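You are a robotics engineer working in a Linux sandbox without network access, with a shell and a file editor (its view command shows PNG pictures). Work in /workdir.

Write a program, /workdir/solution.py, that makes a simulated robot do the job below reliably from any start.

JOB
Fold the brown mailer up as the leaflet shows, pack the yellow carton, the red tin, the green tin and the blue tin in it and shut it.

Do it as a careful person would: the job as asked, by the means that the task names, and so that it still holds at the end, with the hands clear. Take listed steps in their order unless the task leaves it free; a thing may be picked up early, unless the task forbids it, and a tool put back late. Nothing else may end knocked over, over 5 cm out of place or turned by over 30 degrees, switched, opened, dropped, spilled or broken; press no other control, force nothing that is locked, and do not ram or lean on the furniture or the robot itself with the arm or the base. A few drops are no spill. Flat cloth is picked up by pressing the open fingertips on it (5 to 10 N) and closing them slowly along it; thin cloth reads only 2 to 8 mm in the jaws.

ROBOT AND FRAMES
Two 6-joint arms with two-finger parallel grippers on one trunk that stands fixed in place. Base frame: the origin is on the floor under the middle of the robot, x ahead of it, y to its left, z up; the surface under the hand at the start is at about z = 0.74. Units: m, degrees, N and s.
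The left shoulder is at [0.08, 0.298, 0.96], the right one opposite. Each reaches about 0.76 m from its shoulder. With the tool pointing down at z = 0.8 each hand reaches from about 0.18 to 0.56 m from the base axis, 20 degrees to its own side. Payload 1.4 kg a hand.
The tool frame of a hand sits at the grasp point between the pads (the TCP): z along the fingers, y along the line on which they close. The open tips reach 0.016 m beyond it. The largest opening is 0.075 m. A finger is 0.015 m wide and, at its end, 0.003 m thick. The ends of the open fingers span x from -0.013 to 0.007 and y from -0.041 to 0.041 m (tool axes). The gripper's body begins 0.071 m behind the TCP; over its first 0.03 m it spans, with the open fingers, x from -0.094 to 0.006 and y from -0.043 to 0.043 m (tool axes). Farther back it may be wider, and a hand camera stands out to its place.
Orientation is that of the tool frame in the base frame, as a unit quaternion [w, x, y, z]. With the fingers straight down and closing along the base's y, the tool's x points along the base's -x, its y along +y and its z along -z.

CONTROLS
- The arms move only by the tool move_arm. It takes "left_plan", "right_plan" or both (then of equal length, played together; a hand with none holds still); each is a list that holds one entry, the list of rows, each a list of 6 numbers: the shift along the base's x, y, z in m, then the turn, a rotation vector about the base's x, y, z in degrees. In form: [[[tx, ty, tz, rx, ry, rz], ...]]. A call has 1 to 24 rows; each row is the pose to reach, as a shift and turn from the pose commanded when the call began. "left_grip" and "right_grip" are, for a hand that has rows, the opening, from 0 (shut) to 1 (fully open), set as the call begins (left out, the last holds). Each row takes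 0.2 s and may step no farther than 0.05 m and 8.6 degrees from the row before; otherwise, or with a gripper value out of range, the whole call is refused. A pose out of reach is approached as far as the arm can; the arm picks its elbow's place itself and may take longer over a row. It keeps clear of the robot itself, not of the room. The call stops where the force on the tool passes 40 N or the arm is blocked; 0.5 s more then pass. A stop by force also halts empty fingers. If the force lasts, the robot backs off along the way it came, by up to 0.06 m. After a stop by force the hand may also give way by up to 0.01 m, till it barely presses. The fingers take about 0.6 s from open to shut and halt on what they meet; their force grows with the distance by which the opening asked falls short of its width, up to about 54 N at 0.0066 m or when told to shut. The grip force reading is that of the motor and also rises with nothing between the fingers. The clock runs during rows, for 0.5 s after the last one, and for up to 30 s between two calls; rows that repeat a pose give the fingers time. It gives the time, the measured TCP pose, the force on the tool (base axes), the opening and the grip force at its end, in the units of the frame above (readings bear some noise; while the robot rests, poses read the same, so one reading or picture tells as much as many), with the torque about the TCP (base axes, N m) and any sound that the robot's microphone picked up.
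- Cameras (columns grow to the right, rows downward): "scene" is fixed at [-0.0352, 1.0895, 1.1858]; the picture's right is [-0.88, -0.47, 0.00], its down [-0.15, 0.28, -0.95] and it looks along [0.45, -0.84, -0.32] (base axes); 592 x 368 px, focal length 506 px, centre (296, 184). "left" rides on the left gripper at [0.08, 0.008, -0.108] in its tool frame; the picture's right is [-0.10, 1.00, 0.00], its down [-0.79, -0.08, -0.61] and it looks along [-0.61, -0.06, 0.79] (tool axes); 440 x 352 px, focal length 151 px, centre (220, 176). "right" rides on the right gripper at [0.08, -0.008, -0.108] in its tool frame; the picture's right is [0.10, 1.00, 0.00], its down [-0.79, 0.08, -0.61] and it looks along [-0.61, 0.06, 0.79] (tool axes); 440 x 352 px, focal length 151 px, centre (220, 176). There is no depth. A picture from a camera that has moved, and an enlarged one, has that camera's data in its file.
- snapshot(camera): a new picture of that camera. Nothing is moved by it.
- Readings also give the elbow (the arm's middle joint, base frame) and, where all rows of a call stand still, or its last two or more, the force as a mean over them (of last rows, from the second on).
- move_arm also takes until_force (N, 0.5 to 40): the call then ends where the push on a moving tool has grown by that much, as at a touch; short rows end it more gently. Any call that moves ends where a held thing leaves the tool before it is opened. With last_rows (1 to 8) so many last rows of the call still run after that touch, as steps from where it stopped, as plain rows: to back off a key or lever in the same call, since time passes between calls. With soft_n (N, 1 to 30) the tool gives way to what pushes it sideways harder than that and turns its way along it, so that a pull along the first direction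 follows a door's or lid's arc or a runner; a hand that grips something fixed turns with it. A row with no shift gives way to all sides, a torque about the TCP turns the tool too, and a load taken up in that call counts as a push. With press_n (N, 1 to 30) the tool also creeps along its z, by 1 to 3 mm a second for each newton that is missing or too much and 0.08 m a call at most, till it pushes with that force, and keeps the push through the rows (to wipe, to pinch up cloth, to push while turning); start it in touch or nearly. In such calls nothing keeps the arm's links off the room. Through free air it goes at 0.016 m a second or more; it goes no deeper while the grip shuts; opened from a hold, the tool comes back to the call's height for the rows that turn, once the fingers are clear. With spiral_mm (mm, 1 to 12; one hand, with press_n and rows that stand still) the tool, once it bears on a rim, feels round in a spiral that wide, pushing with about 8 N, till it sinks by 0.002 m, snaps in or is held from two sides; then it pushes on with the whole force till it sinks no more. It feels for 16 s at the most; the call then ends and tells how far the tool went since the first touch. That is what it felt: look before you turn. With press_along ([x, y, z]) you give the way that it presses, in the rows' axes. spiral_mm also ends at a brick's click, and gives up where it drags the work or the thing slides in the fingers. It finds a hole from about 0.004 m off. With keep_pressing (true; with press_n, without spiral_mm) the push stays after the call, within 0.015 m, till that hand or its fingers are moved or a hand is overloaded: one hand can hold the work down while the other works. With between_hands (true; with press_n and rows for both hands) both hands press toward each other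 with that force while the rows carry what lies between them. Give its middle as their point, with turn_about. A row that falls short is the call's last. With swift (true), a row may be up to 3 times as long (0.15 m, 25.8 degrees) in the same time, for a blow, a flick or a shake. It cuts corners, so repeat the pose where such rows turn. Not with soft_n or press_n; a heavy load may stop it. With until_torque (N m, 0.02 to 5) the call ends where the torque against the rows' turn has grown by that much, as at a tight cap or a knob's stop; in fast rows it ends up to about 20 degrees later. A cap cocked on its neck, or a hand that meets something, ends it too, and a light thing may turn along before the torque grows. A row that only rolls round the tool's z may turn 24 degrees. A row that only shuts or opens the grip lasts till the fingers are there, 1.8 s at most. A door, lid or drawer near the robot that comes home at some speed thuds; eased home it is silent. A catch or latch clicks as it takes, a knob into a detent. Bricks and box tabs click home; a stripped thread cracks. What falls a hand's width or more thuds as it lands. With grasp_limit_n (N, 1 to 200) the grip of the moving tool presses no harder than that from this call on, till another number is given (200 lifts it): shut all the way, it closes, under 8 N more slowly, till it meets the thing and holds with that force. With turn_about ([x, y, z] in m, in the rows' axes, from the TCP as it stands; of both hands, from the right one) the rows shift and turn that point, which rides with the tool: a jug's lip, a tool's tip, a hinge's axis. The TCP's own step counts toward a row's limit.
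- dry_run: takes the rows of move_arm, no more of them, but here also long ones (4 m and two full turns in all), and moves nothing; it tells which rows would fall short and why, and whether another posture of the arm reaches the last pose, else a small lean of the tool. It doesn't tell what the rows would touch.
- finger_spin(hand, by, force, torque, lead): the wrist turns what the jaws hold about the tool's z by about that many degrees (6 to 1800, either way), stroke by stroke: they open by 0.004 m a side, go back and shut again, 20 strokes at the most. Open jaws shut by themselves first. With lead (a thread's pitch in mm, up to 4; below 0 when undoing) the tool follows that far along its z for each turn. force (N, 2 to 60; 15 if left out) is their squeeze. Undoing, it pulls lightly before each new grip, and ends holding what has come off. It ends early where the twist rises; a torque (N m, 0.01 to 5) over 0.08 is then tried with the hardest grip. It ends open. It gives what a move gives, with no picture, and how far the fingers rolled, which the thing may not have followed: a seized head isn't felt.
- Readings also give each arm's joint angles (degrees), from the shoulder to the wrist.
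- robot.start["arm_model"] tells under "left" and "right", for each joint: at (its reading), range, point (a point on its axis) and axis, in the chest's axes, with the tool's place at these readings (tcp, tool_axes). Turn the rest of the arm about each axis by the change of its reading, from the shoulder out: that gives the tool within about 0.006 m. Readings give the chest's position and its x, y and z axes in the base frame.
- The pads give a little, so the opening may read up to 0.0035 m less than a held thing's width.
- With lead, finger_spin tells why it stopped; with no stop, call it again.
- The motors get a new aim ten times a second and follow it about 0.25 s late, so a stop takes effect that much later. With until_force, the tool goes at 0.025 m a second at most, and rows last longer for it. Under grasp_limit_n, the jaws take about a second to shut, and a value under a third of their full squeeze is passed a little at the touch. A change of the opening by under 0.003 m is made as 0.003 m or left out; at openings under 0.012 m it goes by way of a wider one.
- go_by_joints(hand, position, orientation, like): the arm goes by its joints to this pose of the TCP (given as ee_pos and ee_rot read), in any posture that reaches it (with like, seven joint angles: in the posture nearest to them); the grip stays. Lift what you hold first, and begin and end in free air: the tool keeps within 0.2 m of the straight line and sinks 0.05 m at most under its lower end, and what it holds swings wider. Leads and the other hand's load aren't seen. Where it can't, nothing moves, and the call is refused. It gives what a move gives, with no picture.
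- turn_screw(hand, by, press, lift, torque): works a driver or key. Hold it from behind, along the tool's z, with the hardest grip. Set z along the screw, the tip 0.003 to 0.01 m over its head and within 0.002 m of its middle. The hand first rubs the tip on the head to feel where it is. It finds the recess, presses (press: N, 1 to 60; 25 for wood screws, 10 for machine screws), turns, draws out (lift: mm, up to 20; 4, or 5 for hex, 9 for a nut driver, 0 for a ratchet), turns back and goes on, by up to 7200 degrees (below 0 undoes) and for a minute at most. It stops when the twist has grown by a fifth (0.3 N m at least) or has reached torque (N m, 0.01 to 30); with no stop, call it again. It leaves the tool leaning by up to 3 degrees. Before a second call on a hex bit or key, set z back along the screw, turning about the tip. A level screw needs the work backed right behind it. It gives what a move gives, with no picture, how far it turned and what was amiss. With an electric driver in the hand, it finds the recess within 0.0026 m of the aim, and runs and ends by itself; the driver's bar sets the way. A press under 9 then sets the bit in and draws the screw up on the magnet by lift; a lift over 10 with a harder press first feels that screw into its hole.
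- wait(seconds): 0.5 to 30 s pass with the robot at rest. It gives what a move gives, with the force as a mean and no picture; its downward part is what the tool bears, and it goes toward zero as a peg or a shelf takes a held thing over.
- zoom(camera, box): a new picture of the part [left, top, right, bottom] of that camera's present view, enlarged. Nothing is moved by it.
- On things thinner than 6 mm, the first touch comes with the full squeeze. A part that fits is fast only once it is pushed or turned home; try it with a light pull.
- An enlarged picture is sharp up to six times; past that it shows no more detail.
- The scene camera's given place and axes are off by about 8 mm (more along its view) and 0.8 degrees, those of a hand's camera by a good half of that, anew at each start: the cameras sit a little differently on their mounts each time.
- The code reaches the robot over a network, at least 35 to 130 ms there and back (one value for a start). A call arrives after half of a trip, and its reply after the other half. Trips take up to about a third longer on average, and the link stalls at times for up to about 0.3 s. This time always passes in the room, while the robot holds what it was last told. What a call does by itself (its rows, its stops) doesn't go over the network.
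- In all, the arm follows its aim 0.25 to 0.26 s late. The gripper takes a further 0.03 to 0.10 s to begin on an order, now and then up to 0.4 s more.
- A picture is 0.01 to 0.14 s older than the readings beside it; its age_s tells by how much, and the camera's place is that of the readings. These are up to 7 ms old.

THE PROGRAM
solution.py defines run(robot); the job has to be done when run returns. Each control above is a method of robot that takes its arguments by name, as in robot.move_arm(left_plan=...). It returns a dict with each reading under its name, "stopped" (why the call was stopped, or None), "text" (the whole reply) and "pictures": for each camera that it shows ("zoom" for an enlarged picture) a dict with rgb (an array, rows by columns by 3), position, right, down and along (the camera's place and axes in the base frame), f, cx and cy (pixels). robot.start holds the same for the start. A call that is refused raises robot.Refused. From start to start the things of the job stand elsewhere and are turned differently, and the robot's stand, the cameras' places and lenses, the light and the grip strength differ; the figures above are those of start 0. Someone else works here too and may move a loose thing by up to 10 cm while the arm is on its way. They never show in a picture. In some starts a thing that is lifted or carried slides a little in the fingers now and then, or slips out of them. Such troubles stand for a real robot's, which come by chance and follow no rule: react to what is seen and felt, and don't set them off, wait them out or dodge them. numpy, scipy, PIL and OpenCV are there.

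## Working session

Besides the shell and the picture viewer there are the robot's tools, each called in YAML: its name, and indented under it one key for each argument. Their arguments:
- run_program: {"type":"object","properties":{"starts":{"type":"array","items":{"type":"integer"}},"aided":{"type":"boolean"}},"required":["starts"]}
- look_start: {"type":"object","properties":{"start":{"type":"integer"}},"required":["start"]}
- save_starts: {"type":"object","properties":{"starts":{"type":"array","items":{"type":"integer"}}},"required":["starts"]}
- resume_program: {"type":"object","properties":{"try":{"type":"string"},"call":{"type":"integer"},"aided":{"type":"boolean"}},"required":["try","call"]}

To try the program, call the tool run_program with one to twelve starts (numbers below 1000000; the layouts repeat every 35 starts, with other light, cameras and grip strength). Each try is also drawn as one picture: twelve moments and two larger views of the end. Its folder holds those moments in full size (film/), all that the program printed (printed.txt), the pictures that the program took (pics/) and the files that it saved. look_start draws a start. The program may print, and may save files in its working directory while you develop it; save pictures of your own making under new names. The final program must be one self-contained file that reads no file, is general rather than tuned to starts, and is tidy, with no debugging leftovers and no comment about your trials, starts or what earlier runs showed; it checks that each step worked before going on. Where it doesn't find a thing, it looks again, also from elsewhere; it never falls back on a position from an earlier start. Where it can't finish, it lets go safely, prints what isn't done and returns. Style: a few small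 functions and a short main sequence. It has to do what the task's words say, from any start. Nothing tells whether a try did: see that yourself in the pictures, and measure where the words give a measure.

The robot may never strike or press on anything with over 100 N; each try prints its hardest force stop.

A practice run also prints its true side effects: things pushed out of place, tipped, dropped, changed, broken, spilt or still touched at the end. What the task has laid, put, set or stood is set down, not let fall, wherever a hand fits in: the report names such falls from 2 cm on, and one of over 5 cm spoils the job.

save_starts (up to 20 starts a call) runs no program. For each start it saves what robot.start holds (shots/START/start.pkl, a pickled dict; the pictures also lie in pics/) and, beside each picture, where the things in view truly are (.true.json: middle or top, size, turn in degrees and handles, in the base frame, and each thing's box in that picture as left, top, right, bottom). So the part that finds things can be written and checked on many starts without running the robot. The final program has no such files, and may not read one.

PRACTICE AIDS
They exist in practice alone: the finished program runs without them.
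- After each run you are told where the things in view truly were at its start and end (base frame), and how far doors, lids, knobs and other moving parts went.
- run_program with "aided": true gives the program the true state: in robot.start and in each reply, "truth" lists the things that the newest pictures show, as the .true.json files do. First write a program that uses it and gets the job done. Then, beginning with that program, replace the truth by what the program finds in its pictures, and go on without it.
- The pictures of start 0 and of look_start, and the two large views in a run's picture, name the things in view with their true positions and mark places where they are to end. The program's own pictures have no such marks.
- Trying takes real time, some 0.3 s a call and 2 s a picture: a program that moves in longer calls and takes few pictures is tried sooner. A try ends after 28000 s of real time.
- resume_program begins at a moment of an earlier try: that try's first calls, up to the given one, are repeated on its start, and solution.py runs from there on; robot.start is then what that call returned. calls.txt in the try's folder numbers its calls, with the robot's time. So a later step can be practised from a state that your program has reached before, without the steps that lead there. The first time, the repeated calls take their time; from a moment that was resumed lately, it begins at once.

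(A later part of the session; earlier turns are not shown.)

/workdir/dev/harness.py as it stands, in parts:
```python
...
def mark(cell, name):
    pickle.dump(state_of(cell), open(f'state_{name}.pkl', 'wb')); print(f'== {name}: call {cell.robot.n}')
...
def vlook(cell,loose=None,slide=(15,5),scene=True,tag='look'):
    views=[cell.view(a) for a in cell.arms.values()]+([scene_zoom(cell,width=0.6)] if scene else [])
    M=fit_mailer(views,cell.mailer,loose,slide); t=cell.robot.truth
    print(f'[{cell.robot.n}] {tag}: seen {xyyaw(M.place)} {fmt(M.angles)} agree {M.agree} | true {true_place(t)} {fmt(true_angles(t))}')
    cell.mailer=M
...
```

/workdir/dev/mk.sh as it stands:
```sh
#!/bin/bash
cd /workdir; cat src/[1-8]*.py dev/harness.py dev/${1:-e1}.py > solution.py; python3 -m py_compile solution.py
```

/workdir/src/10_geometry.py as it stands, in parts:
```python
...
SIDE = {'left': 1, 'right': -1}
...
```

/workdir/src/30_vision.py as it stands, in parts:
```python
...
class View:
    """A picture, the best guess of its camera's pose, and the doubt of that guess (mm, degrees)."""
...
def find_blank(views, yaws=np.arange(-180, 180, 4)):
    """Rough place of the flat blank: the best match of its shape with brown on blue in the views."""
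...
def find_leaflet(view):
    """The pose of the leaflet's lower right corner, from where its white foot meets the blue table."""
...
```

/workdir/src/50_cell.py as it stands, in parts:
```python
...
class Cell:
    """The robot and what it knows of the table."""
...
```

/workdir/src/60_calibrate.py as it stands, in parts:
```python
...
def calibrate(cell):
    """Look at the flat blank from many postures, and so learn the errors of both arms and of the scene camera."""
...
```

resume_program:
  try: "032_start14"
  call: 188
  aided: true

```text
start 14: the program ran to its end; ended at 532 s after 111 calls; force stops 0; side effects: none; picture: runs/036_start14/film.png
truly, at the start (base frame, m): brown mailer middle [0.372, 0.043, 0.741], turned -92.0 degrees; yellow carton middle [0.529, -0.175, 0.751], turned -54.0 degrees; brown mailer inside top [0.376, 0.043, 0.743], turned -92.0 degrees; red tin middle [0.313, 0.359, 0.75], turned 120.0 degrees; green tin middle [0.526, 0.245, 0.75], turned -123.0 degrees; blue tin middle [0.27, -0.25, 0.75], turned -76.0 degrees; brown mailer right front ear middle [0.272, -0.082, 0.741], turned to -0.0 degrees (shut 90.0, open 0.0); brown mailer right outer wall middle [0.367, -0.093, 0.741], turned to 0.0 degrees (shut 90.0, open 0.0); brown mailer front wall middle [0.276, 0.047, 0.741], turned to 0.0 degrees (shut 90.0, open 0.0); brown mailer right wall top middle [0.365, -0.129, 0.741], turned to 0.0 degrees (shut 90.0, open 0.0); brown mailer right inner wall middle [0.364, -0.164, 0.741], turned to 0.0 degrees (shut 90.0, open 0.0); brown mailer left front ear middle [0.282, 0.175, 0.741], turned to -0.0 degrees (shut 90.0, open 0.0); brown mailer left outer wall middle [0.378, 0.179, 0.741],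 turned to 0.0 degrees (shut 90.0, open 0.0); brown mailer left wall top middle [0.379, 0.215, 0.741], turned to 0.0 degrees (shut 90.0, open 0.0); brown mailer right back ear middle [0.462, -0.089, 0.741], turned to 0.0 degrees (shut 90.0, open 0.0); brown mailer left inner wall middle [0.381, 0.25, 0.741], turned to 0.0 degrees (shut 90.0, open 0.0)
truly, at the end (base frame, m): brown mailer middle [0.412, -0.067, 0.741], turned -127.0 degrees; yellow carton middle [0.427, -0.598, 0.751], turned 0.0 degrees; brown mailer inside top [0.415, -0.07, 0.743], turned -127.0 degrees; red tin middle [0.313, 0.359, 0.75], turned 120.0 degrees; green tin middle [0.422, 0.448, 0.75], turned 90.0 degrees; blue tin middle [0.305, -0.603, 0.75], turned 32.0 degrees; brown mailer back wall middle [0.471, -0.112, 0.772], turned to 71.4 degrees (shut 90.0, open 0.0); brown mailer lid middle [0.495, -0.129, 0.862], turned to 0.4 degrees (shut 90.0, open 0.0); brown mailer front wall middle [0.353, -0.024, 0.772], turned to 73.4 degrees (shut 90.0, open 0.0); brown mailer left front ear middle [0.43, 0.08, 0.771], turned to 0.0 degrees (shut 90.0, open 0.0); brown mailer right lid wing middle [0.42, -0.215, 0.867], turned to 24.9 degrees (shut 90.0, open 0.0); brown mailer right back ear middle [0.394, -0.215, 0.771], turned to -0.3 degrees (shut 90.0, open 0.0); brown mailer right outer wall middle [0.33, -0.176, 0.742], turned to 0.3 degrees (shut 90.0, open 0.0); brown mailer right front ear middle [0.276, -0.127, 0.771], turned to 0.0 degrees (shut 90.0, open 0.0); brown mailer right wall top middle [0.309, -0.205, 0.742], turned to 0.3 degrees (shut 90.0, open 0.0); brown mailer tuck flap middle [0.518, -0.146, 0.949], turned to 0.2 degrees (shut 90.0, open 0.0)
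truly, parts that move: brown mailer right front ear turns from 90 (shut) to 0 (open) degrees: -0 at the start, -0 to -0 on the way, 0 at the end; brown mailer right outer wall turns from 90 (shut) to 0 (open) degrees: 0 at the start, 0 to 0.3 on the way, 0.3 at the end; brown mailer front wall turns from 90 (shut) to 0 (open) degrees: 0 at the start, 0 to 124.3 on the way, 73.4 at the end; brown mailer right wall top turns from 90 (shut) to 0 (open) degrees: 0 at the start, 0 to 0.4 on the way, 0.3 at the end; brown mailer right inner wall turns from 90 (shut) to 0 (open) degrees: 0 at the start, 0 to 0 on the way, 0 at the end; brown mailer left front ear turns from 90 (shut) to 0 (open) degrees: -0 at the start, -0 to -0 on the way, 0 at the end; brown mailer left outer wall turns from 90 (shut) to 0 (open) degrees: 0 at the start, 0 to 0.2 on the way, 0.1 at the end; brown mailer left wall top turns from 90 (shut) to 0 (open) degrees: 0 at the start, 0 to 0.5 on the way, 0.4 at the end
 -3.9 -4.1] [ 0.1 -0.6  0.8 -0.5 -0.6  0.5] [-2.6  5.9 21.9] None
[236] step: [403. -62. -32. 741.   0.] RW=25 front=11 back=56
   [ 7.  -2.8 -3.7] [ 0.2 -0.4  0.2  0.5 -0.6  0.2] [-1.6  6.3 22.5] None
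[238] step: [403. -62. -32. 741.   0.] RW=25 front=11 back=76
   [ 6.5 -3.7 -3. ] [ 0.1 -0.4  0.4  0.4 -0.3 -0.2] [-2.5  6.  21.8] None
[240] step: [403. -63. -32. 741.   0.] RW=25 front=11 back=95
   [ 6.3 -3.8 -4.2] [ 0.2 -0.2  0.5  0.2 -0.1  0. ] [-2.6  5.9 22.5] None
[242] step: [403. -63. -32. 741.   0.] RW=25 front=11 lid=2 back=114
   [ 2.9 -2.5  0.2] [ 0.2 -0.1  0.   0.8  0.3 -0.1] [-2.8  5.6 22.2] None
[244] step: [403. -63. -32. 741.   0.] RW=25 front=11 lid=2 back=134
[247] end: [403. -63. -32. 741.   0.] RW=25 front=11 lid=2 back=133
[250] released: [403. -63. -32. 741.   0.] RW=25 front=11 back=75
[254] look: seen [397.8 -63.6 -32.5] front=9 back=71 lid=7 RW=21 agree 585 | true [403. -62. -32. 741.   0.] RW=25 front=11 back=74
== back: call 254
-0.6833712830302119 8.693051797594611 [ 0.4 -0.5 -0.8] [ 0.1  0.2 -1. ] [20.   0.   4.9]
[ 0.2 -0.7 24.2] [15.8 -8.8  0.8 15.8 -8.8  0.8]
[266] held: [403. -62. -32. 741.   0.] back=74 front=11 RW=25
== held: call 266
   [-11.5   9.    9.4] [-0.1  0.3 -0.7 -1.1 -0.2 -0.3] [-0.1 -0.9 23.7] None
[275] step: [403. -62. -32. 741.   0.] back=74 front=9
   [-6.4  3.9 -4.7] [ 0.1 -0.2 -0.5 -4.5  0.5 -0.7] [-0.7 -1.1 23.4] None
[277] step: [404. -63. -33. 741.   0.] back=74 front=10
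   [-6.5  4.3 -3.8] [ 0.1 -0.1 -0.5 -4.5 -0.5 -1.2] [ 1.  -0.8 22.7] None
[279] step: [409. -66. -35. 741.   0.] back=72 front=34
   [-6.8  6.3 -1.8] [ 0.1 -0.  -0.5 -4.5 -1.2 -1.3] [ 0.6  0.  22.9] None
[281] step: [411. -67. -36. 741.   0.] back=72 front=43
   [-5.6  6.   0.3] [ 0.   0.1 -0.7 -4.1 -2.1 -1.9] [ 0.7 -0.8 23.2] None
[283] step: [411. -67. -36. 741.   0.] back=71 front=66
   [-5.5  5.8  0.8] [-0.   0.4 -0.7 -4.2 -1.5 -1.6] [ 0.5 -1.6 22.1] None
[285] step: [411. -67. -36. 741.   0.] back=71 front=84
   [-6.5  5.2  2.9] [ 0.1  0.3 -0.3 -2.6 -0.4 -0.6] [ 0.4  0.  23.3] None
[287] step: [411. -67. -36. 741.   0.] back=71 front=110
   [-4.7  5.5  4.8] [-0.   0.3 -0.4 -1.4  0.2 -0.4] [ 0.6  0.1 23.1] None
[289] step: [411. -67. -36. 741.   0.] back=71 front=124
[292] end: [412. -67. -37. 741.   0.] back=71 front=124
[295] released: [412. -67. -37. 741.   0.] back=71 front=74
[299] look: seen [407.3 -68.9 -36.7] front=75 back=69 lid=6 RW=21 agree 503 | true [412. -67. -37. 741.   0.] back=71 front=73 RW=25
== front: call 299
```

```bash
cd /workdir && head -32 $(ls -d runs/* | tail -1)/printed.txt
```

```text
12.0 8.577108822902268
[-7.   2.3 27.6] [-11.6  32.4  -3.7 -11.6  32.4  -3.7]
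[199] look: seen [387.8 -57.  -35.6] front=11 RW=13 agree 337 | true [393. -58. -36. 741.   0.] front=11
   [ 3.2 -3.3 -6.2] [ 0.  -0.4  0.1 -0.6 -1.2  0.9] [-5.7  1.5 27.9] None
[205] step: [397. -58. -34. 741.   0.] RW=50 front=11 lid=4 back=12
   [ 4.7 -5.1 -6.4] [ 0.1 -0.4  0.3 -0.7 -1.3  1. ] [-5.1  2.3 27.3] None
[207] step: [400. -59. -32. 741.   0.] RW=44 front=11 back=36 lid=6
   [ 4.3 -3.5 -2.7] [ 0.2 -0.3  0.3 -0.8 -2.1  0.9] [-4.5  2.1 26.1] None
[209] step: [401. -59. -32. 741.   0.] RW=29 front=11 back=68 lid=7
   [ 4.1 -4.3 -0.4] [ 0.4 -0.1  0.3 -0.4 -0.7  0.7] [-4.5  2.7 27. ] None
[211] step: [401. -59. -32. 741.   0.] RW=26 back=99 front=11 lid=7
[214] end: [401. -59. -32. 741.   0.] RW=26 back=99 front=11 lid=6
[217] released: [401. -59. -32. 741.   0.] RW=25 front=11 back=50
[221] look: seen [396.6 -60.1 -32.3] front=8 back=50 lid=2 RW=22 agree 397 | true [401. -58. -32. 741.   0.] RW=25 front=11 back=50
== lifted: call 221
12.0 -1.0706231092944538 [ 0.3 -0.6 -0.8] [-40.  40.   7.]
[-4.   7.8 26. ] [-47.2  38.6   0.3 -47.2  38.6   0.3]
   [ 8.  -3.9 -4.1] [ 0.1 -0.6  0.8 -0.5 -0.6  0.5] [-2.6  5.9 21.9] None
[236] step: [403. -62. -32. 741.   0.] RW=25 front=11 back=56
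   [ 7.  -2.8 -3.7] [ 0.2 -0.4  0.2  0.5 -0.6  0.2] [-1.6  6.3 22.5] None
[238] step: [403. -62. -32. 741.   0.] RW=25 front=11 back=76
   [ 6.5 -3.7 -3. ] [ 0.1 -0.4  0.4  0.4 -0.3 -0.2] [-2.5  6.  21.8] None
[240] step: [403. -63. -32. 741.   0.] RW=25 front=11 back=95
   [ 6.3 -3.8 -4.2] [ 0.2 -0.2  0.5  0.2 -0.1  0. ] [-2.6  5.9 22.5] None
[242] step: [403. -63. -32. 741.   0.] RW=25 front=11 lid=2 back=114
   [ 2.9 -2.5  0.2] [ 0.2 -0.1  0.   0.8  0.3 -0.1] [-2.8  5.6 22.2] None
[244] step: [403. -63. -32. 741.   0.] RW=25 front=11 lid=2 back=134
[247] end: [403. -63. -32. 741.   0.] RW=25 front=11 lid=2 back=133
[250] released: [403. -63. -32. 741.   0.] RW=25 front=11 back=75
[254] look: seen [397.8 -63.6 -32.5] front=9 back=71 lid=7 RW=21 agree 585 | true [403. -62. -32. 741.   0.] RW=25 front=11 back=74
== back: call 254
-0.6833712830302119 8.693051797594611 [ 0.4 -0.5 -0.8] [ 0.1  0.2 -1. ] [20.   0.   4.9]
```

```bash
cd /workdir && cat > dev/e8.py <<'E'
def experiment(spy):
    t0=time.time()
    cell=Cell(spy); spy.cell=cell
    views=[cell.scene]+[View(spy.start['pictures'][h]) for h in SIDE]
    cell.mailer,share=find_blank(views); cell.leaflet=find_leaflet(cell.scene)
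    calibrate(cell)
    vlook(cell)
    mark(cell,'cal'); print('real',time.time()-t0, time.time()%1000)
E
dev/mk.sh e8
```

```text
(no output)
```

run_program:
  starts: [7,8,17,2]
  aided: true

```text
start 7: the program ran to its end; ended at 2 s after 1 calls; force stops 0; side effects: none; picture: runs/037_start7/film.png
truly, at the start (base frame, m): brown mailer middle [0.283, -0.076, 0.741], turned -122.0 degrees; yellow carton middle [0.206, -0.376, 0.751], turned 113.0 degrees; brown mailer inside top [0.287, -0.078, 0.743], turned -122.0 degrees; red tin middle [0.274, 0.206, 0.75], turned -175.0 degrees; green tin middle [0.417, 0.22, 0.75], turned -131.0 degrees; blue tin middle [0.289, -0.523, 0.75], turned 92.0 degrees; brown mailer left front ear middle [0.27, 0.084, 0.741], turned to -0.0 degrees (shut 90.0, open 0.0); brown mailer left outer wall middle [0.355, 0.04, 0.741], turned to 0.0 degrees (shut 90.0, open 0.0); brown mailer front wall middle [0.202, -0.025, 0.741], turned to 0.0 degrees (shut 90.0, open 0.0); brown mailer left wall top middle [0.374, 0.07, 0.741], turned to 0.0 degrees (shut 90.0, open 0.0); brown mailer right back ear middle [0.296, -0.235, 0.741], turned to 0.0 degrees (shut 90.0, open 0.0); brown mailer left inner wall middle [0.393, 0.1, 0.741], turned to 0.0 degrees (shut 90.0, open 0.0); brown mailer left back ear middle [0.432, -0.017, 0.741], turned to 0.0 degrees (shut 90.0, open 0.0); brown mailer right lid wing middle [0.385, -0.276, 0.741], turned to 0.0 degrees (shut 90.0, open 0.0); brown mailer back wall middle [0.365, -0.127, 0.741], turned to -0.0 degrees (shut 90.0, open 0.0); brown mailer right outer wall middle [0.212, -0.191, 0.741], turned to 0.0 degrees (shut 90.0, open 0.0)
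truly, at the end (base frame, m): brown mailer middle [0.283, -0.076, 0.741], turned -122.0 degrees; yellow carton middle [0.206, -0.376, 0.751], turned 113.0 degrees; brown mailer inside top [0.287, -0.078, 0.743], turned -122.0 degrees; red tin middle [0.274, 0.206, 0.75], turned -175.0 degrees; green tin middle [0.417, 0.22, 0.75], turned -131.0 degrees; blue tin middle [0.289, -0.523, 0.75], turned 92.0 degrees; brown mailer left front ear middle [0.27, 0.084, 0.741], turned to -0.0 degrees (shut 90.0, open 0.0); brown mailer left outer wall middle [0.355, 0.04, 0.741], turned to 0.0 degrees (shut 90.0, open 0.0); brown mailer front wall middle [0.202, -0.025, 0.741], turned to 0.0 degrees (shut 90.0, open 0.0); brown mailer left wall top middle [0.374, 0.07, 0.741], turned to 0.0 degrees (shut 90.0, open 0.0); brown mailer left inner wall middle [0.393, 0.1, 0.741], turned to 0.0 degrees (shut 90.0, open 0.0); brown mailer left back ear middle [0.432, -0.017, 0.741], turned to 0.0 degrees (shut 90.0, open 0.0); brown mailer back wall middle [0.365, -0.127, 0.741], turned to -0.0 degrees (shut 90.0, open 0.0); brown mailer right back ear middle [0.296, -0.235, 0.741], turned to 0.0 degrees (shut 90.0, open 0.0); brown mailer right inner wall middle [0.174, -0.252, 0.741], turned to 0.0 degrees (shut 90.0, open 0.0); brown mailer right lid wing middle [0.385, -0.276, 0.741], turned to 0.0 degrees (shut 90.0, open 0.0)
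truly, parts that move: brown mailer left front ear turns from 90 (shut) to 0 (open) degrees: -0 at the start, -0 to -0 on the way, -0 at the end; brown mailer left outer wall turns from 90 (shut) to 0 (open) degrees: 0 at the start, 0 to 0 on the way, 0 at the end; brown mailer front wall turns from 90 (shut) to 0 (open) degrees: 0 at the start, 0 to 0 on the way, 0 at the end; brown mailer left wall top turns from 90 (shut) to 0 (open) degrees: 0 at the start, 0 to 0 on the way, 0 at the end; brown mailer right back ear turns from 90 (shut) to 0 (open) degrees: 0 at the start, 0 to 0 on the way, 0 at the end; brown mailer left inner wall turns from 90 (shut) to 0 (open) degrees: 0 at the start, 0 to 0 on the way, 0 at the end; brown mailer left back ear turns from 90 (shut) to 0 (open) degrees: 0 at the start, 0 to 0 on the way, 0 at the end; brown mailer right lid wing turns from 90 (shut) to 0 (open) degrees: 0 at the start, 0 to 0 on the way, 0 at the end
Traceback (most recent call last):
  File "solution.py", line 1340, in experiment
    calibrate(cell)
    ~~~~~~~~~^^^^^^
  File "solution.py", line 885, in calibrate
    for q in calibration_postures(cell, arm, 9):
             ~~~~~~~~~~~~~~~~~~~~^^^^^^^^^^^^^^
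  File "solution.py", line 803, in calibration_postures
    chosen = [joints[np.linalg.norm(joints - arm.q, axis=1).argmin()]]
                     ~~~~~~~~~~~~~~~~~~~~~~~~~~~~~~~~~~~~~~~~~~~~~^^
ValueError: attempt to get argmin of an empty sequence

start 8: the program ran to its end; ended at 3 s after 1 calls; force stops 0; side effects: none; picture: runs/037_start8/film.png
truly, at the start (base frame, m): brown mailer middle [0.336, 0.009, 0.741], turned -105.0 degrees; yellow carton middle [0.21, -0.316, 0.751], turned -15.0 degrees; brown mailer inside top [0.339, 0.008, 0.743], turned -105.0 degrees; red tin middle [0.228, 0.318, 0.75], turned -8.0 degrees; green tin middle [0.395, 0.379, 0.75], turned 19.0 degrees; blue tin middle [0.453, -0.342, 0.75], turned 34.0 degrees; brown mailer right outer wall middle [0.299, -0.122, 0.741], turned to 0.0 degrees (shut 90.0, open 0.0); brown mailer right wall top middle [0.29, -0.156, 0.741], turned to 0.0 degrees (shut 90.0, open 0.0); brown mailer right back ear middle [0.393, -0.14, 0.741], turned to 0.0 degrees (shut 90.0, open 0.0); brown mailer left front ear middle [0.278, 0.159, 0.741], turned to -0.0 degrees (shut 90.0, open 0.0); brown mailer left outer wall middle [0.372, 0.14, 0.741], turned to 0.0 degrees (shut 90.0, open 0.0); brown mailer right inner wall middle [0.28, -0.19, 0.741], turned to 0.0 degrees (shut 90.0, open 0.0); brown mailer left wall top middle [0.381, 0.175, 0.741], turned to 0.0 degrees (shut 90.0, open 0.0); brown mailer right front ear middle [0.21, -0.089, 0.741], turned to -0.0 degrees (shut 90.0, open 0.0); brown mailer front wall middle [0.243, 0.035, 0.741], turned to 0.0 degrees (shut 90.0, open 0.0); brown mailer left inner wall middle [0.391, 0.209, 0.741], turned to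 0.0 degrees (shut 90.0, open 0.0)
truly, at the end (base frame, m): brown mailer middle [0.336, 0.009, 0.741], turned -105.0 degrees; yellow carton middle [0.21, -0.316, 0.751], turned -15.0 degrees; brown mailer inside top [0.339, 0.008, 0.743], turned -105.0 degrees; red tin middle [0.228, 0.318, 0.75], turned -8.0 degrees; green tin middle [0.395, 0.379, 0.75], turned 19.0 degrees; blue tin middle [0.453, -0.342, 0.75], turned 34.0 degrees; brown mailer left front ear middle [0.278, 0.159, 0.741], turned to -0.0 degrees (shut 90.0, open 0.0); brown mailer left outer wall middle [0.372, 0.14, 0.741], turned to 0.0 degrees (shut 90.0, open 0.0); brown mailer left wall top middle [0.381, 0.175, 0.741], turned to 0.0 degrees (shut 90.0, open 0.0); brown mailer front wall middle [0.243, 0.035, 0.741], turned to 0.0 degrees (shut 90.0, open 0.0); brown mailer left inner wall middle [0.391, 0.209, 0.741], turned to 0.0 degrees (shut 90.0, open 0.0); brown mailer left back ear middle [0.462, 0.108, 0.741], turned to 0.0 degrees (shut 90.0, open 0.0); brown mailer right inner wall middle [0.28, -0.19, 0.741], turned to 0.0 degrees (shut 90.0, open 0.0); brown mailer back wall middle [0.429, -0.016, 0.741], turned to -0.0 degrees (shut 90.0, open 0.0); brown mailer right wall top middle [0.29, -0.156, 0.741], turned to 0.0 degrees (shut 90.0, open 0.0); brown mailer right outer wall middle [0.299, -0.122, 0.741], turned to 0.0 degrees (shut 90.0, open 0.0)
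truly, parts that move: brown mailer right outer wall turns from 90 (shut) to 0 (open) degrees: 0 at the start, 0 to 0 on the way, 0 at the end; brown mailer right wall top turns from 90 (shut) to 0 (open) degrees: 0 at the start, 0 to 0 on the way, 0 at the end; brown mailer right back ear turns from 90 (shut) to 0 (open) degrees: 0 at the start, 0 to 0 on the way, 0 at the end; brown mailer left front ear turns from 90 (shut) to 0 (open) degrees: -0 at the start, -0 to -0 on the way, -0 at the end; brown mailer left outer wall turns from 90 (shut) to 0 (open) degrees: 0 at the start, 0 to 0 on the way, 0 at the end; brown mailer right inner wall turns from 90 (shut) to 0 (open) degrees: 0 at the start, 0 to 0 on the way, 0 at the end; brown mailer left wall top turns from 90 (shut) to 0 (open) degrees: 0 at the start, 0 to 0 on the way, 0 at the end; brown mailer right front ear turns from 90 (shut) to 0 (open) degrees: -0 at the start, -0 to -0 on the way, -0 at the end
Traceback (most recent call last):
  File "solution.py", line 1340, in experiment
    calibrate(cell)
    ~~~~~~~~~^^^^^^
  File "solution.py", line 885, in calibrate
    for q in calibration_postures(cell, arm, 9):
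             ~~~~~~~~~~~~~~~~~~~~^^^^^^^^^^^^^^
  File "solution.py", line 803, in calibration_postures
    chosen = [joints[np.linalg.norm(joints - arm.q, axis=1).argmin()]]
                     ~~~~~~~~~~~~~~~~~~~~~~~~~~~~~~~~~~~~~~~~~~~~~^^
ValueError: attempt to get argmin of an empty sequence

start 17: the program ran to its end; ended at 3 s after 1 calls; force stops 0; side effects: none; picture: runs/037_start17/film.png
truly, at the start (base frame, m): brown mailer middle [0.324, -0.134, 0.741], turned -82.0 degrees; yellow carton middle [0.546, -0.324, 0.751], turned -52.0 degrees; brown mailer inside top [0.328, -0.134, 0.743], turned -82.0 degrees; red tin middle [0.237, 0.205, 0.75], turned -14.0 degrees; green tin middle [0.452, 0.162, 0.75], turned -14.0 degrees; blue tin middle [0.4, -0.45, 0.75], turned -133.0 degrees; brown mailer left wall top middle [0.299, 0.036, 0.741], turned to 0.0 degrees (shut 90.0, open 0.0); brown mailer left inner wall middle [0.294, 0.071, 0.741], turned to 0.0 degrees (shut 90.0, open 0.0); brown mailer left outer wall middle [0.304, 0.0, 0.741], turned to 0.0 degrees (shut 90.0, open 0.0); brown mailer left front ear middle [0.211, -0.021, 0.741], turned to -0.0 degrees (shut 90.0, open 0.0); brown mailer left back ear middle [0.399, 0.007, 0.741], turned to 0.0 degrees (shut 90.0, open 0.0); brown mailer front wall middle [0.229, -0.148, 0.741], turned to 0.0 degrees (shut 90.0, open 0.0); brown mailer back wall middle [0.419, -0.12, 0.741], turned to -0.0 degrees (shut 90.0, open 0.0); brown mailer left lid wing middle [0.497, 0.009, 0.741], turned to 0.0 degrees (shut 90.0, open 0.0); brown mailer right inner wall middle [0.354, -0.339, 0.741], turned to 0.0 degrees (shut 90.0, open 0.0); brown mailer lid middle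 [0.513, -0.106, 0.741], turned to -0.0 degrees (shut 90.0, open 0.0)
truly, at the end (base frame, m): brown mailer middle [0.324, -0.134, 0.741], turned -82.0 degrees; yellow carton middle [0.546, -0.324, 0.751], turned -52.0 degrees; brown mailer inside top [0.328, -0.134, 0.743], turned -82.0 degrees; red tin middle [0.237, 0.205, 0.75], turned -14.0 degrees; green tin middle [0.452, 0.162, 0.75], turned -14.0 degrees; blue tin middle [0.4, -0.45, 0.75], turned -133.0 degrees; brown mailer left wall top middle [0.299, 0.036, 0.741], turned to 0.0 degrees (shut 90.0, open 0.0); brown mailer left inner wall middle [0.294, 0.071, 0.741], turned to 0.0 degrees (shut 90.0, open 0.0); brown mailer left outer wall middle [0.304, 0.0, 0.741], turned to 0.0 degrees (shut 90.0, open 0.0); brown mailer left front ear middle [0.211, -0.021, 0.741], turned to -0.0 degrees (shut 90.0, open 0.0); brown mailer left back ear middle [0.399, 0.007, 0.741], turned to 0.0 degrees (shut 90.0, open 0.0); brown mailer right front ear middle [0.248, -0.275, 0.741], turned to -0.0 degrees (shut 90.0, open 0.0); brown mailer right inner wall middle [0.354, -0.339, 0.741], turned to 0.0 degrees (shut 90.0, open 0.0); brown mailer right wall top middle [0.349, -0.304, 0.741], turned to 0.0 degrees (shut 90.0, open 0.0); brown mailer right outer wall middle [0.344, -0.269, 0.741], turned to 0.0 degrees (shut 90.0, open 0.0); brown mailer front wall middle [0.229, -0.148, 0.741], turned to 0.0 degrees (shut 90.0, open 0.0)
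truly, parts that move: brown mailer left wall top turns from 90 (shut) to 0 (open) degrees: 0 at the start, 0 to 0 on the way, 0 at the end; brown mailer left inner wall turns from 90 (shut) to 0 (open) degrees: 0 at the start, 0 to 0 on the way, 0 at the end; brown mailer left outer wall turns from 90 (shut) to 0 (open) degrees: 0 at the start, 0 to 0 on the way, 0 at the end; brown mailer left front ear turns from 90 (shut) to 0 (open) degrees: -0 at the start, -0 to -0 on the way, -0 at the end; brown mailer left back ear turns from 90 (shut) to 0 (open) degrees: 0 at the start, 0 to 0 on the way, 0 at the end; brown mailer front wall turns from 90 (shut) to 0 (open) degrees: 0 at the start, 0 to 0 on the way, 0 at the end; brown mailer back wall turns from 90 (shut) to 0 (open) degrees: -0 at the start, -0 to -0 on the way, -0 at the end; brown mailer left lid wing turns from 90 (shut) to 0 (open) degrees: 0 at the start, 0 to 0 on the way, 0 at the end
Traceback (most recent call last):
  File "solution.py", line 1340, in experiment
    calibrate(cell)
    ~~~~~~~~~^^^^^^
  File "solution.py", line 885, in calibrate
    for q in calibration_postures(cell, arm, 9):
             ~~~~~~~~~~~~~~~~~~~~^^^^^^^^^^^^^^
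  File "solution.py", line 803, in calibration_postures
    chosen = [joints[np.linalg.norm(joints - arm.q, axis=1).argmin()]]
                     ~~~~~~~~~~~~~~~~~~~~~~~~~~~~~~~~~~~~~~~~~~~~~^^
ValueError: attempt to get argmin of an empty sequence

start 2: the program ran to its end; ended at 3 s after 1 calls; force stops 0; side effects: none; picture: runs/037_start2/film.png
truly, at the start (base frame, m): brown mailer middle [0.309, -0.028, 0.741], turned -98.0 degrees; yellow carton middle [0.377, -0.406, 0.751], turned -22.0 degrees; brown mailer inside top [0.313, -0.029, 0.743], turned -98.0 degrees; red tin middle [0.398, 0.273, 0.75], turned -35.0 degrees; green tin middle [0.448, 0.178, 0.75], turned -97.0 degrees; blue tin middle [0.259, -0.339, 0.75], turned -143.0 degrees; brown mailer left outer wall middle [0.328, 0.106, 0.741], turned to 0.0 degrees (shut 90.0, open 0.0); brown mailer left wall top middle [0.334, 0.142, 0.741], turned to 0.0 degrees (shut 90.0, open 0.0); brown mailer left inner wall middle [0.339, 0.177, 0.741], turned to 0.0 degrees (shut 90.0, open 0.0); brown mailer left front ear middle [0.233, 0.113, 0.741], turned to -0.0 degrees (shut 90.0, open 0.0); brown mailer left back ear middle [0.422, 0.086, 0.741], turned to 0.0 degrees (shut 90.0, open 0.0); brown mailer right wall top middle [0.284, -0.198, 0.741], turned to 0.0 degrees (shut 90.0, open 0.0); brown mailer right inner wall middle [0.279, -0.233, 0.741], turned to 0.0 degrees (shut 90.0, open 0.0); brown mailer right outer wall middle [0.289, -0.163, 0.741], turned to 0.0 degrees (shut 90.0, open 0.0); brown mailer right back ear middle [0.385, -0.169, 0.741], turned to 0.0 degrees (shut 90.0, open 0.0); brown mailer front wall middle [0.214, -0.014, 0.741], turned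 to 0.0 degrees (shut 90.0, open 0.0)
truly, at the end (base frame, m): brown mailer middle [0.309, -0.028, 0.741], turned -98.0 degrees; yellow carton middle [0.377, -0.406, 0.751], turned -22.0 degrees; brown mailer inside top [0.313, -0.029, 0.743], turned -98.0 degrees; red tin middle [0.398, 0.273, 0.75], turned -35.0 degrees; green tin middle [0.448, 0.178, 0.75], turned -97.0 degrees; blue tin middle [0.259, -0.339, 0.75], turned -143.0 degrees; brown mailer left outer wall middle [0.328, 0.106, 0.741], turned to 0.0 degrees (shut 90.0, open 0.0); brown mailer left wall top middle [0.334, 0.142, 0.741], turned to 0.0 degrees (shut 90.0, open 0.0); brown mailer left inner wall middle [0.339, 0.177, 0.741], turned to 0.0 degrees (shut 90.0, open 0.0); brown mailer left front ear middle [0.233, 0.113, 0.741], turned to -0.0 degrees (shut 90.0, open 0.0); brown mailer left back ear middle [0.422, 0.086, 0.741], turned to 0.0 degrees (shut 90.0, open 0.0); brown mailer front wall middle [0.214, -0.014, 0.741], turned to 0.0 degrees (shut 90.0, open 0.0); brown mailer right inner wall middle [0.279, -0.233, 0.741], turned to 0.0 degrees (shut 90.0, open 0.0); brown mailer back wall middle [0.405, -0.042, 0.741], turned to -0.0 degrees (shut 90.0, open 0.0); brown mailer right wall top middle [0.284, -0.198, 0.741], turned to 0.0 degrees (shut 90.0, open 0.0); brown mailer left lid wing middle [0.516, 0.059, 0.741], turned to 0.0 degrees (shut 90.0, open 0.0)
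truly, parts that move: brown mailer left outer wall turns from 90 (shut) to 0 (open) degrees: 0 at the start, 0 to 0 on the way, 0 at the end; brown mailer left wall top turns from 90 (shut) to 0 (open) degrees: 0 at the start, 0 to 0 on the way, 0 at the end; brown mailer left inner wall turns from 90 (shut) to 0 (open) degrees: 0 at the start, 0 to 0 on the way, 0 at the end; brown mailer left front ear turns from 90 (shut) to 0 (open) degrees: -0 at the start, -0 to -0 on the way, -0 at the end; brown mailer left back ear turns from 90 (shut) to 0 (open) degrees: 0 at the start, 0 to 0 on the way, 0 at the end; brown mailer right wall top turns from 90 (shut) to 0 (open) degrees: 0 at the start, 0 to 0 on the way, 0 at the end; brown mailer right inner wall turns from 90 (shut) to 0 (open) degrees: 0 at the start, 0 to 0 on the way, 0 at the end; brown mailer right outer wall turns from 90 (shut) to 0 (open) degrees: 0 at the start, 0 to 0 on the way, 0 at the end
Traceback (most recent call last):
  File "solution.py", line 1340, in experiment
    calibrate(cell)
    ~~~~~~~~~^^^^^^
  File "solution.py", line 885, in calibrate
    for q in calibration_postures(cell, arm, 9):
             ~~~~~~~~~~~~~~~~~~~~^^^^^^^^^^^^^^
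  File "solution.py", line 803, in calibration_postures
    chosen = [joints[np.linalg.norm(joints - arm.q, axis=1).argmin()]]
                     ~~~~~~~~~~~~~~~~~~~~~~~~~~~~~~~~~~~~~~~~~~~~~^^
ValueError: attempt to get argmin of an empty sequence
```

```bash
cd /workdir; ls; wc -l src/* dev/*.py; cat dev/mk.sh; cat src/10_geometry.py src/20_mailer.py
```

```text
__pycache__
dev
pics
runs
shots
solution.py
src
start0
   172 src/10_geometry.py
   113 src/20_mailer.py
   215 src/30_vision.py
   124 src/40_arm.py
   159 src/50_cell.py
   113 src/60_calibrate.py
   153 src/70_strokes.py
    60 src/75_goods.py
   114 src/80_folding.py
    19 dev/an.py
   117 dev/base.py
    23 dev/colors.py
     9 dev/colors2.py
    17 dev/crops.py
    20 dev/e1.py
    42 dev/e2.py
    33 dev/e3.py
    42 dev/e4.py
    19 dev/e5.py
    15 dev/e6.py
    31 dev/e7.py
     8 dev/e8.py
    35 dev/flat.py
    35 dev/fr.py
    32 dev/fr2.py
   111 dev/harness.py
    18 dev/layouts.py
    14 dev/lib.py
    65 dev/rig0.py
    18 dev/sheet.py
    14 dev/t.py
    21 dev/t2.py
    10 dev/tr.py
  1991 total
#!/bin/bash
cd /workdir; cat src/[1-8]*.py dev/harness.py dev/${1:-e1}.py > solution.py; python3 -m py_compile solution.py
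import itertools

import cv2
import numpy as np
from scipy.ndimage import map_coordinates
from scipy.optimize import least_squares
from scipy.spatial.transform import Rotation

SIDE = {'left': 1, 'right': -1}
OTHER = {'left': 'right', 'right': 'left'}
TABLE = 0.74
X, Y, Z = np.eye(3)


class Failed(Exception):
    """A step could not be done."""


# ---------------------------------------------------------------- geometry

def unit(v):
    v = np.asarray(v, float)
    return v / np.maximum(np.linalg.norm(v, axis=-1, keepdims=True), 1e-12)


def dot(a, b):
    return (a * b).sum(-1)


def sind(deg):
    return np.sin(np.radians(deg))


def cosd(deg):
    return np.cos(np.radians(deg))


def angle(y, x):
    return np.degrees(np.arctan2(y, x))


def rot(axis, deg):
    return Rotation.from_rotvec(unit(axis) * np.radians(deg)).as_matrix()


def rotvec(R):
    return Rotation.from_matrix(R).as_rotvec(degrees=True)


def pose(p=(0, 0, 0), R=np.eye(3)):
    p, R = np.asarray(p, float), np.asarray(R, float)
    T = np.zeros(np.broadcast_shapes(p.shape[:-1], R.shape[:-2]) + (4, 4))
    T[..., :3, :3], T[..., :3, 3], T[..., 3, 3] = R, p, 1
    return T


def small(x):
    """A pose from a shift in mm and a rotation vector in degrees."""
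    return pose(np.asarray(x[:3]) / 1000, cv2.Rodrigues(np.radians(np.asarray(x[3:6], float)))[0])


def inv(T):
    R = np.swapaxes(T[..., :3, :3], -1, -2)
    return pose(-(R @ T[..., :3, 3:])[..., 0], R)


def apply(T, points):
    return np.asarray(points, float) @ T[:3, :3].T + T[:3, 3]


def turn_about(point, axis, deg):
    R = cv2.Rodrigues(unit(axis) * np.radians(deg))[0]
    return pose(point - R @ point, R)


def offset(A, B):
    """Shift (m) and turn (degrees) that lead from pose A to pose B."""
    return np.r_[B[:3, 3] - A[:3, 3], rotvec(B[:3, :3] @ A[:3, :3].T)]


def shifted(A, step):
    return pose(A[:3, 3] + step[:3], cv2.Rodrigues(np.radians(step[3:]))[0] @ A[:3, :3])


def distance(A, B):
    step = offset(A, B)
    return np.linalg.norm(step[:3]), np.linalg.norm(step[3:])


def moved(poses, shift):
    return pose(shift) @ poses


def blend(A, B, share):
    return shifted(A, offset(A, B) * share)


def in_steps(rows, shift, turn):
    """Rows of poses (one for each hand) that lead from the first of these rows through the others in short steps."""
    steps = []
    for last, row in zip(rows, rows[1:]):
        count = int(np.max([np.divide(distance(A, B), (shift, turn)) for A, B in zip(last, row)])) + 1
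        steps += [[blend(A, B, (i + 1) / count) for A, B in zip(last, row)] for i in range(count)]
    return np.array(steps)


def on_table(x, y, yaw):
    return pose([x, y, TABLE], rot(Z, yaw))


def axes(z, x_hint):
    z = unit(z)
    x = unit(x_hint - z * dot(z, x_hint)[..., None])
    return np.stack([x, np.cross(z, x), z], -1)


def leaning(lean, toward, spin=0):
    """Fingers down, with the hand leaning toward a compass angle; without spin, one finger lies over the other."""
    back = cosd(toward) * X + sind(toward) * Y
    return axes(-sind(lean) * back - cosd(lean) * Z, np.cross(Z, back)) @ rot(Z, spin)


DOWN = axes(-Z, -X)


# ---------------------------------------------------------------- arm kinematics

UPPER_ARM, FOREARM, FOREARM_BEND, WRIST_LINK = 0.264, 0.2522, 13.78, 0.074
WRIST = np.array([-0.0441, 0, -0.1665])
JOINT_RANGE = np.array([[-148, 173], [-88, 118], [2, 175], [-88, 88], [2, 178], [-118, 118]], float)


def arm_plane(side, swing):
    heading = -side * swing[..., None]
    return cosd(heading) * X + sind(heading) * Y, cosd(heading) * Y - sind(heading) * X


def forward(side, q):
    """Tool pose, and shoulder, elbow, wrist joint and wrist centre, for joint angles q."""
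    out, across = arm_plane(side, q[..., 0])
    pitch = np.cumsum(q[..., 1:4], -1) - [0, FOREARM_BEND, 0]
    links = [sind(pitch[..., i, None]) * out + cosd(pitch[..., i, None]) * Z for i in range(3)]
    joints = [np.array([0.06, 0.3 * side, 0.96]) + 0.02 * out]
    for link, length in zip(links, (UPPER_ARM, FOREARM, WRIST_LINK)):
        joints.append(joints[-1] + length * link)
    z = sind(q[..., 4, None]) * links[2] - side * cosd(q[..., 4, None]) * across
    level = np.cross(across, links[2])
    R = axes(z, cosd(q[..., 5, None]) * level - side * sind(q[..., 5, None]) * np.cross(z, level))
    return pose(joints[-1] - R @ WRIST, R), np.stack(joints, -2)


def inverse(side, T):
    """Joint angles for tool poses T; out of reach shows as an elbow angle below its range."""
    x, z = T[..., :3, 0], T[..., :3, 2]
    wrist = T[..., :3, 3] + T[..., :3, :3] @ WRIST - [0.06, 0.3 * side, 0.96]
    swing = -side * angle(wrist[..., 1], wrist[..., 0])
    out, across = arm_plane(side, np.asarray(swing))
    link = unit(z - across * dot(z, across)[..., None])
    level = np.cross(across, link)
    joint = wrist - WRIST_LINK * link - 0.02 * out
    bend = (dot(joint, joint) - UPPER_ARM ** 2 - FOREARM ** 2) / (2 * UPPER_ARM * FOREARM)
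    elbow = np.degrees(np.arccos(np.clip(bend, -1, 1)))
    lift = angle(dot(joint, out), joint[..., 2]) - angle(FOREARM * sind(elbow), UPPER_ARM + FOREARM * cosd(elbow))
    elbow = elbow + FOREARM_BEND - 300 * np.maximum(bend - 0.97, 0)
    pitch = angle(dot(link, out), link[..., 2]) % 360
    return np.stack([swing, lift, elbow, pitch - lift - elbow, angle(dot(z, link), -side * dot(z, across)),
                     angle(-side * dot(x, np.cross(z, level)), dot(x, level))], -1)


def joint_room(q):
    """Degrees left to the nearest joint limit."""
    return np.minimum(q - JOINT_RANGE[:, 0], JOINT_RANGE[:, 1] - q).min(-1)


# ---------------------------------------------------------------- the mailer as a tree of hinged panels

CARD = 0.0028


class Panel:
    """A convex piece of the flat blank (mm; x runs from front to lid, y to the left), hinged along its first edge."""

    def __init__(self, parent, outline, creases=(0,), mirror=(1, 1)):
        self.parent, self.creases = parent, creases
        self.outline = np.c_[np.array(outline) * mirror / 1000, np.full(len(outline), CARD / 2)]
        self.edges = np.roll(self.outline, -1, 0) - self.outline
        normals = unit(np.cross(self.edges, Z))
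        self.normals = normals * np.sign(dot(normals, self.outline - self.outline.mean(0)))[:, None]
        self.hinge = self.outline[:2].mean(0)
        self.out = -self.normals[0]
        self.axis = np.cross(self.out, Z)

    def beyond(self, points):
        """How far points of the flat blank lie outside the outline (negative within)."""
        return (points @ self.normals.T - dot(self.normals, self.outline)).max(-1)


def blank():
    wall = [(64, -100), (64, 100), (128.6, 100), (128.6, -100)]
    ear = [(127.3, 100), (66.8, 100), (67.5, 157), (70, 160.3), (111.5, 160.3), (125.5, 134)]
    tuck = [(253.3, -88), (253.3, 88), (296, 88), (308.5, 82.5), (313.8, 70), (313.8, -70), (308.5, -82.5), (296, -88)]
    wing = [(248.7, 91.6), (130.5, 91.6), (140, 114.6), (160, 133.6), (185, 148.4), (229, 148.4)]
    panels = {
        'base': Panel(None, [(-64, -103.2), (-64, 103.2), (64, 103.2), (64, -103.2)], (0, 1, 2, 3)),
        'front': Panel('base', wall, (0, 1, 3), (-1, 1)),
        'back': Panel('base', wall, (0, 1, 2, 3)),
        'lid': Panel('back', [(128.6, -91.6), (128.6, 91.6), (253.3, 91.6), (253.3, -91.6)], (0, 1, 2, 3)),
        'tuck': Panel('lid', tuck)}
    for name, s in SIDE.items():
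        panels.update({
            name + ' front ear': Panel('front', ear, mirror=(-1, s)),
            name + ' back ear': Panel('back', ear, mirror=(1, s)),
            name + ' wing': Panel('lid', wing, mirror=(1, s)),
            name + ' outer': Panel('base', [(-65.3, 103.2), (65.3, 103.2), (65.3, 168.3), (-65.3, 168.3)], (0, 2), (1, s)),
            name + ' top': Panel(name + ' outer', [(-62, 168.3), (62, 168.3), (62, 175.2), (-62, 175.2)], (0, 2), (1, s)),
            name + ' inner': Panel(name + ' top', [(-61.7, 175.2), (61.7, 175.2), (58.8, 238.5), (-58.8, 238.5)],
                                   mirror=(1, s))})
    return panels


PANELS = blank()
HINGES = list(PANELS)[1:]


def lineage(name):
    return [name] + lineage(PANELS[name].parent) if name != 'base' else []


class Mailer:
    """Where the mailer stands and how far each crease is folded (degrees)."""

    def __init__(self, place, angles=None):
        self.place = place
        self.angles = dict.fromkeys(HINGES, 0.0) | (angles or {})
        self.frames = {'base': place}
        for name in HINGES:
            panel = PANELS[name]
            self.frames[name] = self.frames[panel.parent] @ turn_about(panel.hinge, panel.axis, self.angles[name])

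    def folded(self, angles):
        return Mailer(self.place, self.angles | angles)

    def point(self, name, along, out, above=0.0):
        """A point of a panel: along its hinge, out from it, and above its inner face."""
        panel = PANELS[name]
        return apply(self.frames[name], panel.hinge + along * np.abs(panel.axis) + out * panel.out + above * Z)

    def way(self, name, vector):
        return self.frames[name][:3, :3] @ vector

    def clearance(self, points, names=PANELS):
        """Distance from the points to the nearest of these panels."""
        least = np.full(points.shape[:-1], np.inf)
        for name in names:
            local = apply(inv(self.frames[name]), points)
            least = np.minimum(least, np.hypot(np.maximum(PANELS[name].beyond(local), 0), local[..., 2] - CARD / 2))
        return least - CARD / 2

    def hits(self, eye, points):
        """For each panel, where rays from the eye meet it: 1 at the given points, infinite for a miss."""
        shares = []
        for name, panel in PANELS.items():
            back = inv(self.frames[name])
            start, ray = apply(back, eye), (points - eye) @ back[:3, :3].T
            share = (CARD / 2 - start[2]) / (ray[:, 2] + 1e-12)
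            shares.append(np.where((share > 0) & (panel.beyond(start + share[:, None] * ray) < 0), share, np.inf))
        return np.array(shares).T


def edge_samples():
    """Points along all panel edges: panel number, place, outward normal, and whether the edge is a crease."""
    rows = []
    for number, panel in enumerate(PANELS.values()):
        for i, (start, edge, normal) in enumerate(zip(panel.outline, panel.edges, panel.normals)):
            length = np.linalg.norm(edge)
            for step in np.arange(0.004, length - 0.003, 0.004):
                p = start + edge * step / length
                notch, tab = p[0] < -0.128 and abs(p[1]) < 0.013, abs(p[1]) > 0.238 and 0.019 < abs(p[0]) < 0.05
                if not notch and not tab:
                    rows.append((number, p, normal, i in panel.creases))
    return [np.array(column) for column in zip(*rows)]


EDGE_PANEL, EDGE_POINT, EDGE_NORMAL, EDGE_CREASE = edge_samples()
CARRIES = np.array([[hinge in lineage(name) for hinge in HINGES] for name in PANELS])
```

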